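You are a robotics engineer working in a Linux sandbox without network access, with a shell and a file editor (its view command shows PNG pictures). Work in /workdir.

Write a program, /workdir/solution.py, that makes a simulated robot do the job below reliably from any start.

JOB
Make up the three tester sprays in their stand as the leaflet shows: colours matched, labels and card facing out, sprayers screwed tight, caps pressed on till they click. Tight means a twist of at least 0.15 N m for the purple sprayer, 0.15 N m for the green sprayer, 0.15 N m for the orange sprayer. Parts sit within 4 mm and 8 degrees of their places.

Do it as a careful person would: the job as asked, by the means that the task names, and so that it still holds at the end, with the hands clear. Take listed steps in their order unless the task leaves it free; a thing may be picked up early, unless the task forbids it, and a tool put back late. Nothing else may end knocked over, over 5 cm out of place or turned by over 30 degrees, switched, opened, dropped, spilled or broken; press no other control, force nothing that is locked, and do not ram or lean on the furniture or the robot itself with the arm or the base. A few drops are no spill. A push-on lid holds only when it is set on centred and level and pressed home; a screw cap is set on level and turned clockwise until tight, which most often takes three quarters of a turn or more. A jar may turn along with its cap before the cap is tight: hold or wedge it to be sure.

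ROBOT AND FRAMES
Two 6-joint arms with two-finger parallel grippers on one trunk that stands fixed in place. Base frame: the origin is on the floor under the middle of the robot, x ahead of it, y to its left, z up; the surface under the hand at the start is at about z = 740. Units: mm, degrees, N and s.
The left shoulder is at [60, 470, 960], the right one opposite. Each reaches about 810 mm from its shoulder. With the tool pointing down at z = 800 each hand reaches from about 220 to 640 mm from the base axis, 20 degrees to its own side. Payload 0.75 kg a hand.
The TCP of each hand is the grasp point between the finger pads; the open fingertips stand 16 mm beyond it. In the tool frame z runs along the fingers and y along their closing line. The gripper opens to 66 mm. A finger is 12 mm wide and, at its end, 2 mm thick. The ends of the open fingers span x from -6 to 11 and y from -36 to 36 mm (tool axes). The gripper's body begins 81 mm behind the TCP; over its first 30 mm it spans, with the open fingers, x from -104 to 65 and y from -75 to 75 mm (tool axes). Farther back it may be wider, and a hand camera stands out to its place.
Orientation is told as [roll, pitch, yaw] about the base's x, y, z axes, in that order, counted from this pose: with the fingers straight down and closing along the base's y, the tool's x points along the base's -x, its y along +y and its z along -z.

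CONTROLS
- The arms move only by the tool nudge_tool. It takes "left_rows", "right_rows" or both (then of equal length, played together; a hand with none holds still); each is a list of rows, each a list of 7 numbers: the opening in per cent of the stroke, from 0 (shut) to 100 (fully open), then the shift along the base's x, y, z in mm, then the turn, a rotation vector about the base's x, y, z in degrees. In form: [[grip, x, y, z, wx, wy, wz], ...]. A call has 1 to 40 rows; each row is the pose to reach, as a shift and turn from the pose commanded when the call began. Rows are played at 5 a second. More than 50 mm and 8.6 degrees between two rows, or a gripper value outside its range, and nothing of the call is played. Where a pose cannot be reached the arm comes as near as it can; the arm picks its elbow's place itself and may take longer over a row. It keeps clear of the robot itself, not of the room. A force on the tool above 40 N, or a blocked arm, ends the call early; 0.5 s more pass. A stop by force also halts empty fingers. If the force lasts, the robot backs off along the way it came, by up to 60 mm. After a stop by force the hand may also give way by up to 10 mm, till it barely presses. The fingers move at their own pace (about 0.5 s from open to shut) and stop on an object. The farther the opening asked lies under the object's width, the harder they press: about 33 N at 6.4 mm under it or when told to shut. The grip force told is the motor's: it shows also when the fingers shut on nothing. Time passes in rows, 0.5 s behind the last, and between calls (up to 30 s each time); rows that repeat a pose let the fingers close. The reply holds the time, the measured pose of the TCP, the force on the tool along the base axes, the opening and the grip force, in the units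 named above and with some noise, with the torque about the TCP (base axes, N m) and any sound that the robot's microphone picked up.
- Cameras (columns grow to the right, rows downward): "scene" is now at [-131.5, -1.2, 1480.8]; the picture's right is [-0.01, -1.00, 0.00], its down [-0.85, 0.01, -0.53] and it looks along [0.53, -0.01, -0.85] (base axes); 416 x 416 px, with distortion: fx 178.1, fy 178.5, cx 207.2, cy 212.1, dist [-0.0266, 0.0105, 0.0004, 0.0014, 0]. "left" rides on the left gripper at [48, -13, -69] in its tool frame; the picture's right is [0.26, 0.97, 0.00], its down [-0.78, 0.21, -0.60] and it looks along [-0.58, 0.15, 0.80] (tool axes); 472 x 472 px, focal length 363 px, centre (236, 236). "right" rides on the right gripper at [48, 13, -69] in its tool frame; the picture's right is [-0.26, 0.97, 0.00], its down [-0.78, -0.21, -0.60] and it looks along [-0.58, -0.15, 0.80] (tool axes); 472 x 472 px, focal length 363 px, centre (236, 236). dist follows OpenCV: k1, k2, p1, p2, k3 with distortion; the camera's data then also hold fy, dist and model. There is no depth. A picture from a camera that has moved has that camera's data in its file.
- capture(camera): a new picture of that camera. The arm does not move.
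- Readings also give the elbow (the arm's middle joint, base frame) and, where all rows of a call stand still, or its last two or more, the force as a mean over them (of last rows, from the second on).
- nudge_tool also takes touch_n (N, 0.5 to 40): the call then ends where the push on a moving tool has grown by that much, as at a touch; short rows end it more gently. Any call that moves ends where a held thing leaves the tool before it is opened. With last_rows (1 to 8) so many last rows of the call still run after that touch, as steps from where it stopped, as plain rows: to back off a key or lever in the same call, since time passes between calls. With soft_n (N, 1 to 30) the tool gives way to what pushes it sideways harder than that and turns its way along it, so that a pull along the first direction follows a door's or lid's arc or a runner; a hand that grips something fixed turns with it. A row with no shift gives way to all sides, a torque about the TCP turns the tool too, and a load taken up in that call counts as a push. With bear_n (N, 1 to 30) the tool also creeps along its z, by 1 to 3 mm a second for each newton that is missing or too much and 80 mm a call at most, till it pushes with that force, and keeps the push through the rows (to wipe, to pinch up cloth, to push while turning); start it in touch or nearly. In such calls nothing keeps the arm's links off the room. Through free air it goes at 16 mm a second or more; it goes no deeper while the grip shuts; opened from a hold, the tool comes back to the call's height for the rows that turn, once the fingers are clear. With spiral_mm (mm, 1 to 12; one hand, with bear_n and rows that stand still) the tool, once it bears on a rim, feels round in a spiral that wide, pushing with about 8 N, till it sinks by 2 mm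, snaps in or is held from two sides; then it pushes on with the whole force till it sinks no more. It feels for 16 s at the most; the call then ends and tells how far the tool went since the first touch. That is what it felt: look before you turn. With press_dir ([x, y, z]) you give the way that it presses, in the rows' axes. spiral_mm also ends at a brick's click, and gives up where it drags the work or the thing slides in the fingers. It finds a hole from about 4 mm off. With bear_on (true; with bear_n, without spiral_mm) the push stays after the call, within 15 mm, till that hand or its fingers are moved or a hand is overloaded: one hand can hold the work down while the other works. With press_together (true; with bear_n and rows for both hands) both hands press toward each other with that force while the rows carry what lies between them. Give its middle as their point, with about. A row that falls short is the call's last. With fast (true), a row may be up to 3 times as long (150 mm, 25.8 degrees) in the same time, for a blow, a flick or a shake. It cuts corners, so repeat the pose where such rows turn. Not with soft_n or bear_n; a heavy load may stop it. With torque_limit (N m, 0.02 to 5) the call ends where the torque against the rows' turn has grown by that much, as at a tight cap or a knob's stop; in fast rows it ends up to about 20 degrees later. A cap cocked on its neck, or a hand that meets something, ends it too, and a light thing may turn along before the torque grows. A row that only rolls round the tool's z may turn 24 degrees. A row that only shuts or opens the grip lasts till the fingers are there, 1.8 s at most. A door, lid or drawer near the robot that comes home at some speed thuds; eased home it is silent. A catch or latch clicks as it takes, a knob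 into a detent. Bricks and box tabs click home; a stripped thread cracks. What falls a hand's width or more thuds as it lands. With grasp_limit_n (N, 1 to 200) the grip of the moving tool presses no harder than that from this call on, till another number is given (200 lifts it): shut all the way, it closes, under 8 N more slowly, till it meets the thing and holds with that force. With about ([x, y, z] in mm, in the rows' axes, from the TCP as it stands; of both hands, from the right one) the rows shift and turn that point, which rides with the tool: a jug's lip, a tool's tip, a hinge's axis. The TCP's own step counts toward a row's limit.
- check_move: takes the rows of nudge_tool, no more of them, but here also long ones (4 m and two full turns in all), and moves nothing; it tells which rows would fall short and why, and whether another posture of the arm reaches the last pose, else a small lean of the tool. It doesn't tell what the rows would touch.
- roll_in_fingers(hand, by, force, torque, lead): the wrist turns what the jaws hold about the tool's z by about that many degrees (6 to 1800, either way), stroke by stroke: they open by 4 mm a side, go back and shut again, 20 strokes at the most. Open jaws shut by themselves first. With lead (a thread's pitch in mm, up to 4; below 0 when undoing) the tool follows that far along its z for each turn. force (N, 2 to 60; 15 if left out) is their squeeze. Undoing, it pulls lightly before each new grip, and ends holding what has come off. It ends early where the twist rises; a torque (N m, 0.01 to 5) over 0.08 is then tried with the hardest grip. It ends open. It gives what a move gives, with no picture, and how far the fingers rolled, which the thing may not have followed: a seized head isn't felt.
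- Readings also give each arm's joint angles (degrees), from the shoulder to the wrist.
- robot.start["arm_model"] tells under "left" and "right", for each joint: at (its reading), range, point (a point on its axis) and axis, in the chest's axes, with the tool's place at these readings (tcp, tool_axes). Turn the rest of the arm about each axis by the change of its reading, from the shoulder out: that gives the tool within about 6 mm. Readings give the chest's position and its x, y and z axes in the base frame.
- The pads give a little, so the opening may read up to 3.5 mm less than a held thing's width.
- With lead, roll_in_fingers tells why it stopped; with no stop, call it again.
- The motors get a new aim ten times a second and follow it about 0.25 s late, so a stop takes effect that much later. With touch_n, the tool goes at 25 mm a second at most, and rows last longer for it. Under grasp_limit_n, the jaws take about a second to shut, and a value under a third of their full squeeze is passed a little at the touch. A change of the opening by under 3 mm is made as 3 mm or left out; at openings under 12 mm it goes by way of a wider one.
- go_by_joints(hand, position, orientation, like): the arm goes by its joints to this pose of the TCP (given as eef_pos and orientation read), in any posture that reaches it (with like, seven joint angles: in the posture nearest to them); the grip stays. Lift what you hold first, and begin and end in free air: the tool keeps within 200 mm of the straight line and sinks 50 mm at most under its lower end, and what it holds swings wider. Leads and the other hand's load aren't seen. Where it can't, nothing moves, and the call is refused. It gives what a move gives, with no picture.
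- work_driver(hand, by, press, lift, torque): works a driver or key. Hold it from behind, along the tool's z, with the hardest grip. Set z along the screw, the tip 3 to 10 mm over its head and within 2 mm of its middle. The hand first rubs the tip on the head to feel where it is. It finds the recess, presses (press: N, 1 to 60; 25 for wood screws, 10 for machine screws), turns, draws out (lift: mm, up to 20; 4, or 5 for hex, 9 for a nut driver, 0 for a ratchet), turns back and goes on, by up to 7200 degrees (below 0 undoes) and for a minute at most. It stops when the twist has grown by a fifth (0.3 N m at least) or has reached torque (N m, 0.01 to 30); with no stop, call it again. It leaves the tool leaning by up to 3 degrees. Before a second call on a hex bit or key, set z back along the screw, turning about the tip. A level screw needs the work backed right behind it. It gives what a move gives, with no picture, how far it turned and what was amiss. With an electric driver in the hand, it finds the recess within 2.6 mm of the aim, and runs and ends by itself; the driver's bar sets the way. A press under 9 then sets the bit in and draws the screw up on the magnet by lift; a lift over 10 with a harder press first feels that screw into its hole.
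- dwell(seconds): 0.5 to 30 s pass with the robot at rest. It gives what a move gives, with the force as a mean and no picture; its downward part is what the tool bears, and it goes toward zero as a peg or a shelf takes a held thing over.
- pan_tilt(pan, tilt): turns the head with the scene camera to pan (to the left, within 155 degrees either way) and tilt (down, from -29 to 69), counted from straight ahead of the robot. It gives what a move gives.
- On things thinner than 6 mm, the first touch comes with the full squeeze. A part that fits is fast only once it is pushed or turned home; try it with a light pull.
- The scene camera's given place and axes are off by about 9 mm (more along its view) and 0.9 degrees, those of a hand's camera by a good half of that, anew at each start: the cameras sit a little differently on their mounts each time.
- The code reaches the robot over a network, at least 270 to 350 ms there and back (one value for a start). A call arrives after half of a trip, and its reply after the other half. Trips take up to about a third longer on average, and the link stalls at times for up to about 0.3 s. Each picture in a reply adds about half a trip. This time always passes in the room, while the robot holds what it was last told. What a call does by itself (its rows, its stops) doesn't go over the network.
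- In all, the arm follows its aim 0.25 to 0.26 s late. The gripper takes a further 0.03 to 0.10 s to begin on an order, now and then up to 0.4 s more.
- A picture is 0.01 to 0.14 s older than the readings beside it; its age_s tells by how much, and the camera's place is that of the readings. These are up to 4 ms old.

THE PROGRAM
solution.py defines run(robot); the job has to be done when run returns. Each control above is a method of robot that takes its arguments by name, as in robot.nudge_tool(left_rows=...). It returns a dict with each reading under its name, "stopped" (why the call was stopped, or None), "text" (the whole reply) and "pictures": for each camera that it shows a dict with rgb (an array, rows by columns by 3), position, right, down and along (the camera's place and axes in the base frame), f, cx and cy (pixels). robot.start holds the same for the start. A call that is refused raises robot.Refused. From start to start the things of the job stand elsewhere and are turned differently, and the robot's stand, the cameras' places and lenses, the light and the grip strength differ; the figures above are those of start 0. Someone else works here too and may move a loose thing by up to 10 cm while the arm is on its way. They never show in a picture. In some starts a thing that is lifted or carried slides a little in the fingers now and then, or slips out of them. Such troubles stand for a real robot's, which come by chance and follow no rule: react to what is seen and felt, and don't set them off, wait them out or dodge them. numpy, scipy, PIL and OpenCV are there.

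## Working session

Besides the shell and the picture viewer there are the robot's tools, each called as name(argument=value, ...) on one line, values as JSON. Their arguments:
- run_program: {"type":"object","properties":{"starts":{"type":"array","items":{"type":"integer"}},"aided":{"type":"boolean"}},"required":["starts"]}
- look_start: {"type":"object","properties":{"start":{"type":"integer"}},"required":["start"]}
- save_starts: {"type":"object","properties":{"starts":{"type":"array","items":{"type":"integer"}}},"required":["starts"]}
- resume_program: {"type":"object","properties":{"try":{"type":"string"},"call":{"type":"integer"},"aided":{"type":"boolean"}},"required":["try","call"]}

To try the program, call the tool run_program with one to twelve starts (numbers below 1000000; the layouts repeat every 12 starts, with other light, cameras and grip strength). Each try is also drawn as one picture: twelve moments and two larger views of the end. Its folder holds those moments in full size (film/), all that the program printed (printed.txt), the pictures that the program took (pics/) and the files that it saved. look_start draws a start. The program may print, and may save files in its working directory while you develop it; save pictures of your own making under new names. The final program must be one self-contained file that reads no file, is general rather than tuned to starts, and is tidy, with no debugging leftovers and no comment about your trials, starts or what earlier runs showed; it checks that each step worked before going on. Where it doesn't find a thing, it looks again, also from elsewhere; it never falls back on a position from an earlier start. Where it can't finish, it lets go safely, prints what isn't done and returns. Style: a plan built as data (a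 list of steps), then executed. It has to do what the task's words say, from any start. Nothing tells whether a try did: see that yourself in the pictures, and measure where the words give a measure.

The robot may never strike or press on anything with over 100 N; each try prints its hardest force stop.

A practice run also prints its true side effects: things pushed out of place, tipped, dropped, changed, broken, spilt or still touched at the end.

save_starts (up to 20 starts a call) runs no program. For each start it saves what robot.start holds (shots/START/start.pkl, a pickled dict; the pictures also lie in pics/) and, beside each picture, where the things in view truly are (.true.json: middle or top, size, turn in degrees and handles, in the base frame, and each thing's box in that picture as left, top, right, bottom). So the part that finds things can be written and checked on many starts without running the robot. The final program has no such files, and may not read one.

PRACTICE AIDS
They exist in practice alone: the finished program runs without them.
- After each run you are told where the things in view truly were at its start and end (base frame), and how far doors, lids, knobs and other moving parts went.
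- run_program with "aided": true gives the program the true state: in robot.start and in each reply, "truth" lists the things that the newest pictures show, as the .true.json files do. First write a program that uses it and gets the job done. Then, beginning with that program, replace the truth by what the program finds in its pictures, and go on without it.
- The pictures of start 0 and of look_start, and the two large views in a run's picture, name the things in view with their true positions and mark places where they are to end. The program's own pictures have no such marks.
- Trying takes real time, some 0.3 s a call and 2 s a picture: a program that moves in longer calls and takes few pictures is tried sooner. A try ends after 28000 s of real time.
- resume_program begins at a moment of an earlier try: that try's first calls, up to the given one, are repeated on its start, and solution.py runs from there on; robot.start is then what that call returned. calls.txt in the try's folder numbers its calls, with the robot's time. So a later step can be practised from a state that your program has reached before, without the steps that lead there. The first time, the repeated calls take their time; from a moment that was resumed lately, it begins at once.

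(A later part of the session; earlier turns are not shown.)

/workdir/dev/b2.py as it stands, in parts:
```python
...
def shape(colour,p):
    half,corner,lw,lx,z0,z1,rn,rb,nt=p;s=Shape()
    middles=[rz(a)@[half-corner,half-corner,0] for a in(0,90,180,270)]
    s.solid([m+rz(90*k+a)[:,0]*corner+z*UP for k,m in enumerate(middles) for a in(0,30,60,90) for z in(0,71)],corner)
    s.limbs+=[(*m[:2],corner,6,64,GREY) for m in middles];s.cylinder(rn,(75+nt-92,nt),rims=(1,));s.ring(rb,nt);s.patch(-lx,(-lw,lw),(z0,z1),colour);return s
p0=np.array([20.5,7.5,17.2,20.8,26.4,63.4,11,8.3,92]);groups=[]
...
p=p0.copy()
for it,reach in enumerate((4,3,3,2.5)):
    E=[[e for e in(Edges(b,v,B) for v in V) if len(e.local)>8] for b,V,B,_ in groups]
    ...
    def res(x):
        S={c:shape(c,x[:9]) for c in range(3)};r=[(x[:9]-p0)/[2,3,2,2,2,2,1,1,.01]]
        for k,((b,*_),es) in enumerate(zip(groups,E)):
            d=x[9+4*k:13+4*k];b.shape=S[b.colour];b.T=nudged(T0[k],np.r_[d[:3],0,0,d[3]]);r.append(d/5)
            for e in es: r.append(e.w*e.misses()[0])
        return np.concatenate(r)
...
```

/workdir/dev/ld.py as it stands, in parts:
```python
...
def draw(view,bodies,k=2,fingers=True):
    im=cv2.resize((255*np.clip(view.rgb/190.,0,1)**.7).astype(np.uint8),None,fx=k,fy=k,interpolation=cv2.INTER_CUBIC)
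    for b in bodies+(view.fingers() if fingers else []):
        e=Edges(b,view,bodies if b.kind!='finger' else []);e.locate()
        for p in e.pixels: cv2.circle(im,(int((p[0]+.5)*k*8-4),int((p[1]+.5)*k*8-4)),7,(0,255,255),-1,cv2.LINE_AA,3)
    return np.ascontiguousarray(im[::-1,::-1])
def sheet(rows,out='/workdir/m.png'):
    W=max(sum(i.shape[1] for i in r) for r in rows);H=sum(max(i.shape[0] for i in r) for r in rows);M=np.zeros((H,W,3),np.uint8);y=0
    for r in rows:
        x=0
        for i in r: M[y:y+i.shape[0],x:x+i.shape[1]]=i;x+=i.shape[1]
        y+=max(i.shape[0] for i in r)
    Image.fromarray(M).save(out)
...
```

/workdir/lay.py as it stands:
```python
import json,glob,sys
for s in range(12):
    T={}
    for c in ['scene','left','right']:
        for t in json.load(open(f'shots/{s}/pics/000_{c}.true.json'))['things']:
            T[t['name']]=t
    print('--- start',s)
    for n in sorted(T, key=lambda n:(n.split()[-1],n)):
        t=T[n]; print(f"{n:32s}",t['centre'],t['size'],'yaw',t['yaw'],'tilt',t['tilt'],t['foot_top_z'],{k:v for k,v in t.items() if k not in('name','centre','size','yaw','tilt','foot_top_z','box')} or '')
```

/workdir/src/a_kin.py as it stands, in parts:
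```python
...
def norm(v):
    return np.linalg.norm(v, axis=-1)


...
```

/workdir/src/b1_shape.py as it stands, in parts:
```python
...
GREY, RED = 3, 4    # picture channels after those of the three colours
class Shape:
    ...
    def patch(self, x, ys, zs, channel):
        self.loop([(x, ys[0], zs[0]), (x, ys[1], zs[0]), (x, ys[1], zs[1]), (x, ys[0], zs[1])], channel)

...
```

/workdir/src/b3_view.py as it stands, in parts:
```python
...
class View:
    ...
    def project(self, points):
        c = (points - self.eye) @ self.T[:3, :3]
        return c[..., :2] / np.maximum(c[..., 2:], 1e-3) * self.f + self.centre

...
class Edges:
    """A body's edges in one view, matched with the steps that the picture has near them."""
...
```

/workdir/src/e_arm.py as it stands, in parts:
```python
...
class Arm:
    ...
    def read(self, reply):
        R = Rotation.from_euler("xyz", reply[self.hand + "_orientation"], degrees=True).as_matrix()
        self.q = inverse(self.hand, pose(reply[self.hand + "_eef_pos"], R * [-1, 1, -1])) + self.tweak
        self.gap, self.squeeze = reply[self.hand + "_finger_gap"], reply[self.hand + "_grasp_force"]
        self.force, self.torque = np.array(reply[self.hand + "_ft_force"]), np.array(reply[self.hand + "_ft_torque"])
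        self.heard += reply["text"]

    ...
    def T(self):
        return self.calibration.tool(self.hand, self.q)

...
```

```bash
cd /workdir && python3 - <<'P'
s=open('dev/b2.py').read()
s=s.replace("s.patch(-lx,(-lw,lw),(z0,z1),colour);return s","n=len(s.edges);s.patch(-lx,(-17.2,17.2),(26.4,63.4),colour);s.edges[n:,1]*=lw/17.2;s.edges[n:,2]=z0+(s.edges[n:,2]-26.4)/37*(z1-z0);return s")
open('dev/b2.py','w').write(s)
P
python3 dev/b2.py 2>&1 | sed 's/np.float64//g' | tail -22
```

```text
011_start36 1 5 0.69 [-1.79  2.56 -1.05] -4.0
011_start36 2 7 0.77 [-1.85  2.19  1.81] 1.7
011_start36 0 3 0.87 [-3.25  3.82  2.77] -0.0
011_start36 2 3 0.52 [-1.69  1.77  0.8 ] 0.7
011_start36 2 3 0.69 [-1.65  1.9   1.5 ] 0.6
011_start24 1 4 0.73 [-1.38  1.69 -1.05] -2.3
011_start24 2 7 0.79 [-1.36  2.12  2.3 ] 2.3
011_start24 0 5 0.63 [-1.65  2.58  0.93] 0.6
011_start24 1 4 0.53 [-0.6   1.5  -0.09] 2.6
011_start24 2 3 0.44 [-0.95  0.8  -0.11] 3.0
011_start24 2 3 0.72 [-1.52  0.92  1.44] 1.9
010_start26 1 3 0.69 [-5.85 -7.24  0.9 ] 0.2
010_start26 2 6 0.52 [-4.55 -5.03  0.43] 1.1
010_start26 0 3 0.32 [-3.83 -3.82 -1.27] 5.3
[20.85  8.2  16.94 20.67 24.66 62.65 11.28  8.48 92.  ] 1387.6282464909177 785.1653682895982
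[20.98  8.52 16.89 20.62 23.84 62.34 11.35  8.51 92.  ] 611.7310836802229 553.9046177185728
[21.07  8.78 16.92 20.44 23.53 61.96 11.37  8.52 92.  ] 533.1460876781454 516.2370474309897
[21.1   8.86 16.91 20.41 23.54 62.09 11.38  8.52 92.  ] 440.03151431496656 436.2977480037349
[(-0.5), (3.2), (0.0), (1.9), (0.9), (-1.7), (3.1), (-3.3), (2.2), (2.3), (-1.0), (-0.2), (3.7)] [(738.8), (740.3), (746.0), (740.5), (748.2), (738.7), (740.6), (746.3), (746.0), (739.8), (747.1), (739.3), (740.3)]
```

```bash
cd /workdir && cat >> dev/b2.py <<'P'
ims=[]
for k in(1,6,8):
    b,V,B,_=groups[k]
    vs=sorted(V,key=lambda v:-np.sum(Edges(b,v,B).local[:,6]!=GREY)/norm(v.eye-b.middle))[:2]
    for v in vs:
        d=(b.middle-v.eye)@v.T[:3,2];kk=int(np.clip(round(d/75),1,4));im=draw(v,[b],kk,False);c0=(472-v.project(b.middle))*kk;x,y=np.clip(c0-230,0,472*kk-460).astype(int);ims.append(im[y:y+460,x:x+460])
sheet([ims[:3],ims[3:]])
P
python3 dev/b2.py 2>&1 | tail -1 | cut -c1-50
```

```text
[np.float64(-0.5), np.float64(3.2), np.float64(0.0
```

View /workdir/m.png

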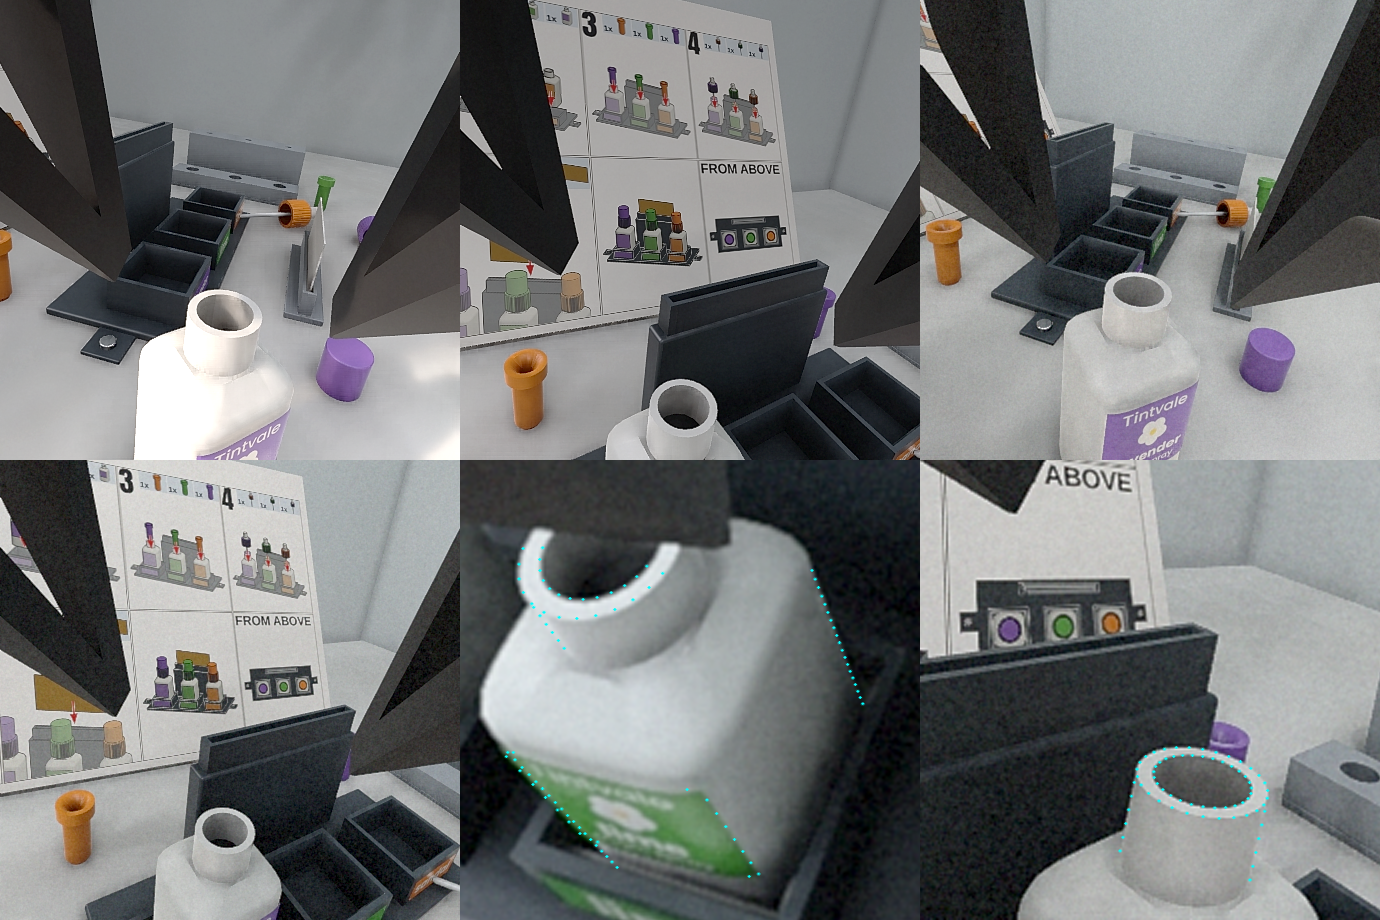

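```bash
cd /workdir && python3 - <<'P'
s=open('dev/b2.py').read()
s=s.replace("s.edges[n:,2]=z0+(s.edges[n:,2]-26.4)/37*(z1-z0);return s","s.edges[n:,2]=z0+(s.edges[n:,2]-26.4)/37*(z1-z0);e=s.edges[n:];over=np.maximum(abs(e[:,1])-(half-corner),0);e[:,0]=-(half-corner+np.sqrt(corner**2-over**2)+lx-20.5);return s")
s=s.replace("[2,3,2,2,2,2,1,1,.01]","[2,3,2,.05,2,2,1,1,.01]").replace("(4,3,3,2.5)","(4,3,3,2.5,2.5,2,2)")
s=s[:s.index("ims=[]")]
open('dev/b2.py','w').write(s)
P
python3 dev/b2.py 2>&1 | sed 's/np.float64//g' | tail -5
```

```text
[21.1   8.83 17.13 20.84 26.28 63.63 11.38  8.52 92.  ] 465.76490796011274 462.1551560167085
[21.12  8.92 17.1  20.85 26.27 63.64 11.38  8.52 92.  ] 462.8448189635431 460.3815892197644
[21.12  8.9  17.06 20.85 26.21 63.61 11.38  8.52 92.  ] 369.08505387882474 366.98549106274675
[21.12  8.9  17.03 20.85 26.19 63.62 11.38  8.52 92.  ] 363.2546238796327 362.22671897377126
[(-0.1), (3.0), (0.0), (1.7), (0.8), (-0.4), (3.2), (2.1), (1.7), (2.1), (-1.5), (-0.4), (5.5)] [(738.8), (740.2), (746.0), (740.5), (748.2), (738.7), (740.5), (746.2), (746.0), (739.8), (747.1), (739.2), (740.4)]
```

```bash
cd /workdir && cat dev/hard.py dev/tplan.py; python3 lay.py 2>/dev/null | cut -c1-330 | head -40
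```

```text
_n=__name__;__name__='x';exec(open('/workdir/dev/tplan.py').read())
SEC={'bottle':[((80,89),22)],'cartridge':[((38,42),21.2)],'cap':[((10,22),25.5)],'sprayer':[((3,21),30.8),((-52,-8),3.6),((33,41),14)]}
rng=np.random.default_rng(0)
for a in sys.argv[1:]:
    s,kind,c=a.split(',');s=int(s);c=int(c);S,P=world(s);b=[b for b in P.bodies if (b.kind,b.colour)==(kind,c)][0]
    if s in(6,8): P.clutter.field[:]=200;P.bodies+=[Body('prod',None,pose([S[0,3]+x,S[1,3]+420,740]),(lambda sh:(sh.cylinder(28,(0,120)),sh.cylinder(14,(0,148)),sh)[2])(Shape())) for x in(-85,-5,75,155)]
    for (lo,hi),w in SEC[kind]:
      for gm in(0,20):
        res=[]
        for h in HANDS:
            X=np.c_[rng.uniform(-180,180,(20000,2)),rng.uniform(lo,hi,20000),rng.uniform(-gm,gm,20000)];sig=np.array([6,6,2,4.])
            for it in range(5):
                T=b.T@pose(X[:,2:3]*UP,rz(X[:,0])@ry(180-X[:,1])@rx(X[:,3]))@pose(4*UP-PAD)
                ok=(T[:,2,2]<0)&(leeway(inverse(h,T))>2)&(leeway(inverse(h,shifted(T,25*UP)))>2);X,T=X[ok][:1500],T[ok][:1500]
                if not len(X):break
                r=P.room(T,hand_balls(w+6),[b],14);k=np.argsort(-r)[:20];best=(r[k[0]],X[k[0]],angle(T[k[0],:3,2],-UP),T[k[0]])
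                X=np.r_[X[k],(X[k]+sig*rng.normal(size=(20,20,4))).reshape(-1,4)];X[:,2]=X[:,2].clip(lo,hi);X[:,3]=X[:,3].clip(-gm,gm);sig*=.7
            else:
                bl=hand_balls(w+6);rr=[P.room(best[3],x[None],[b],14) for x in bl];res.append(f'{h} room {best[0]:.1f} {best[1].round()} tilt {best[2]:.0f} ball {bl[np.argmin(rr)].round()}')
        print(a,'w',w,'roll',gm,res,flush=True)
t0=__import__('time').time()
exec(open('/workdir/dev/ld.py').read());print('load %.1f'%(time.time()-t0),{k:(g.poses.shape,np.isfinite(g.costs).sum()) for k,g in GRASPS.items()})
STAND={3:(500,-110),4:(500,-60),10:(500,-60),11:(500,-160),8:(500,-210)}
GOALZ={'bottle':4,'cartridge':4+92-36.2,'sprayer':4+78,'cap':4+78+23.5}
def world(s):
    S=pose([*STAND.get(s,(550,-60)),740]);C=Clutter.__new__(Clutter);C.field=np.full(Clutter.SIZE,200.)
    if os.path.exists(f'/tmp/w_{s}.pkl'):
        x,cloud,B,Ts,C.field=pickle.load(open(f'/tmp/w_{s}.pkl','rb'));B=[Body(*b) for b in B];S=B[0].T
        TR={NAMES[n]:t_ for n,t_ in truth(s).items() if n in NAMES}
        B=[end_for_end(b) if b.kind=='cap' and b.axis[2]<0 else b for b in B if b.kind!='bottle']+[Body('bottle',c,truepose(TR['bottle',c])) for c in range(3)]
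    else: B=[Body('stand',None,S),Body('foot',None,S@pose([-100,0,0])),Body('low rack',None,S@pose([0,-190,0])),Body('high rack',None,S@pose([0,-265,0])),Body('card',None,S@pose([-100,0,5]))]
    for n,t in truth(s).items():
        if n in NAMES and not any((b.kind,b.colour)==NAMES[n] for b in B): B.append(Body(*NAMES[n],truepose(t)))
    cells=C.LOW+10*np.indices(C.SIZE).reshape(3,-1).T;d=np.maximum(np.maximum(S[1,3]+392-cells[:,1],cells[:,2]-900),S[0,3]-115-cells[:,0]);C.field=np.minimum(C.field,d.reshape(C.SIZE))
    return S,Planner(Calibration(),B,C)
if __name__=='__main__':
  for s in map(int,sys.argv[1:]):
    S,P=world(s);out=[];t=time.time()
    for b in P.bodies:
        if b.kind=='sprayer' and (abs(carry(inv(S),b.core)[:2])<[40,110]).all():
            r=P.route(b,None);out.append(f'away {b} {r[0]:.1f} {r[1][0]}{angle(r[2][:3,2],-UP):.0f}>{r[5][:3,3].round()}');b.T=r[5]
    for kind in('bottle','cartridge','sprayer','cap','card'):
        for c in (range(3) if kind!='card' else [None]):
            b=[b for b in P.bodies if (b.kind,b.colour)==(kind,c)]
            goal=S@pose([0,POCKET_YS[c],GOALZ[kind]] if c is not None else [SLOT_X,0,83])
            if not b: P.bodies.append(Body(kind,c,goal));continue
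            b=b[0];txt=f'{kind[:4]}{c}'
            for k in range(4):
                cost,h,g0,g1,w,T,tight=P.route(b,goal)
                if not np.isfinite(cost): txt+=f' NONE{b.core.round()}{b.axis.round(1)} {P.grasp_costs(b,b.T,False,[b]).min((1,2))} {P.grasp_costs(b,b.T,False,None).min((1,2))}';break
                txt+=f' {cost:.0f}{h[0]}{angle(g0[:3,2],-UP):.0f}';b.T=T
                if T is goal:break
                txt+='R' if tight else '>'
            b.T=goal;out.append(txt)
    print(s,'%.0fs'%(time.time()-t),' | '.join(out),flush=True)
--- start 0
lavender tester bottle           [491.0, 128.0, 786.0] [41.0, 41.0, 92.0] yaw -134.0 tilt 0 [740.0, 832.0] 
lime tester bottle               [613.0, 231.0, 786.0] [41.0, 41.0, 92.0] yaw 11.0 tilt 0 [740.0, 832.0] 
sandal tester bottle             [399.0, 222.0, 786.0] [41.0, 41.0, 92.0] yaw 84.0 tilt 0 [740.0, 832.0] 
trial bathroom cleaner bottle    [545.0, 360.0, 813.0] [49.0, 35.0, 146.0] yaw 80.0 tilt 0 [740.0, 886.0] 
trial floor cleaner bottle       [465.0, 360.0, 813.0] [56.0, 34.0, 146.0] yaw -55.0 tilt 0 [740.0, 886.0] 
green spray cap                  [332.0, 37.0, 752.0] [26.0, 26.0, 25.0] yaw 60.0 tilt 0 [740.0, 765.0] 
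orange spray cap                 [311.0, -34.0, 752.0] [26.0, 26.0, 25.0] yaw -178.0 tilt 0 [740.0, 765.0] 
purple spray cap                 [428.0, 46.0, 752.0] [26.0, 26.0, 25.0] yaw -85.0 tilt 0 [740.0, 765.0] 
tester card                      [449.0, -60.0, 772.0] [100.0, 1.0, 55.0] yaw -90.0 tilt 2 [745.0, 800.0] 
green scent cartridge            [434.0, -247.0, 762.0] [22.0, 21.0, 44.0] yaw 145.0 tilt 0 [740.0, 784.0] 
orange scent cartridge           [649.0, 50.0, 762.0] [22.0, 21.0, 44.0] yaw -148.0 tilt 0 [740.0, 784.0] 
purple scent cartridge           [634.0, -178.0, 762.0] [22.0, 21.0, 44.0] yaw -17.0 tilt 0 [740.0, 784.0] 
green sprayer                    [507.0, -419.0, 756.0] [31.0, 31.0, 101.0] yaw 109.0 tilt 90 [740.0, 771.0] 
orange sprayer                   [481.0, -164.0, 756.0] [31.0, 31.0, 101.0] yaw -145.0 tilt 90 [740.0, 771.0] 
purple sprayer                   [381.0, -147.0, 756.0] [31.0, 31.0, 101.0] yaw -90.0 tilt 90 [740.0, 771.0] 
--- start 1
lavender tester bottle           [610.0, 178.0, 786.0] [41.0, 41.0, 92.0] yaw -99.0 tilt 0 [740.0, 832.0] 
lime tester bottle               [452.0, 224.0, 786.0] [41.0, 41.0, 92.0] yaw -125.0 tilt 0 [740.0, 832.0] 
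sandal tester bottle             [529.0, 141.0, 786.0] [41.0, 41.0, 92.0] yaw -134.0 tilt 0 [740.0, 832.0] 
trial floor cleaner bottle       [465.0, 360.0, 813.0] [56.0, 34.0, 146.0] yaw -55.0 tilt 0 [740.0, 886.0] 
green spray cap                  [685.0, 229.0, 752.0] [26.0, 26.0, 25.0] yaw -114.0 tilt 0 [740.0, 765.0] 
orange spray cap                 [444.0, -204.0, 752.0] [26.0, 26.0, 25.0] yaw -27.0 tilt 0 [740.0, 765.0] 
purple spray cap                 [455.0, -150.0, 752.0] [26.0, 26.0, 25.0] yaw 111.0 tilt 0 [740.0, 765.0] 
tester card                      [449.0, -60.0, 772.0] [100.0, 1.0, 55.0] yaw -90.0 tilt 2 [745.0, 800.0] 
green scent cartridge            [332.0, -119.0, 762.0] [22.0, 21.0, 44.0] yaw -30.0 tilt 0 [740.0, 784.0] 
orange scent cartridge           [611.0, -398.0, 762.0] [22.0, 21.0, 44.0] yaw 72.0 tilt 0 [740.0, 784.0] 
purple scent cartridge           [389.0, 5.0, 762.0] [22.0, 21.0, 44.0] yaw 111.0 tilt 0 [740.0, 784.0] 
green sprayer                    [498.0, -386.0, 756.0] [31.0, 31.0, 101.0] yaw 143.0 tilt 90 [740.0, 771.0] 
orange sprayer                   [564.0, -76.0, 783.0] [31.0, 31.0, 101.0] yaw 83.0 tilt 130 [735.0, 831.0] 
purple sprayer                   [641.0, -269.0, 756.0] [31.0, 31.0, 101.0] yaw 26.0 tilt 90 [740.0, 771.0] 
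--- start 2
lavender tester bottle           [520.0, 157.0, 786.0] [41.0, 41.0, 92.0] yaw 71.0 tilt 0 [740.0, 832.0] 
lime tester bottle               [604.0, 134.0, 786.0] [41.0, 41.0, 92.0] yaw 86.0 tilt 0 [740.0, 832.0] 
sandal tester bottle             [417.0, 142.0, 786.0] [41.0, 41.0, 92.0] yaw 108.0 tilt 0 [740.0, 832.0] 
trial bathroom cleaner bottle    [545.0, 360.0, 813.0] [49.0, 35.0, 146.0] yaw 80.0 tilt 0 [740.0, 886.0] 
trial floor cleaner bottle       [465.0, 360.0, 813.0] [56.0, 34.0, 146.0] yaw -55.0 tilt 0 [740.0, 886.0] 
trial toilet cleaner bottle      [630.0, 356.0, 815.0] [64.0, 36.0, 150.0] yaw -115.0 tilt 0 [740.0, 890.0] 
green spray cap                  [493.0, 57.0, 752.0] [26.0, 26.0, 25.0] yaw 172.0 tilt 0 [740.0, 765.0] 
orange spray cap                 [372.0, 45.0, 752.0] [26.0, 26.0, 25.0] yaw -164.0 tilt 0 [740.0, 765.0] 
```

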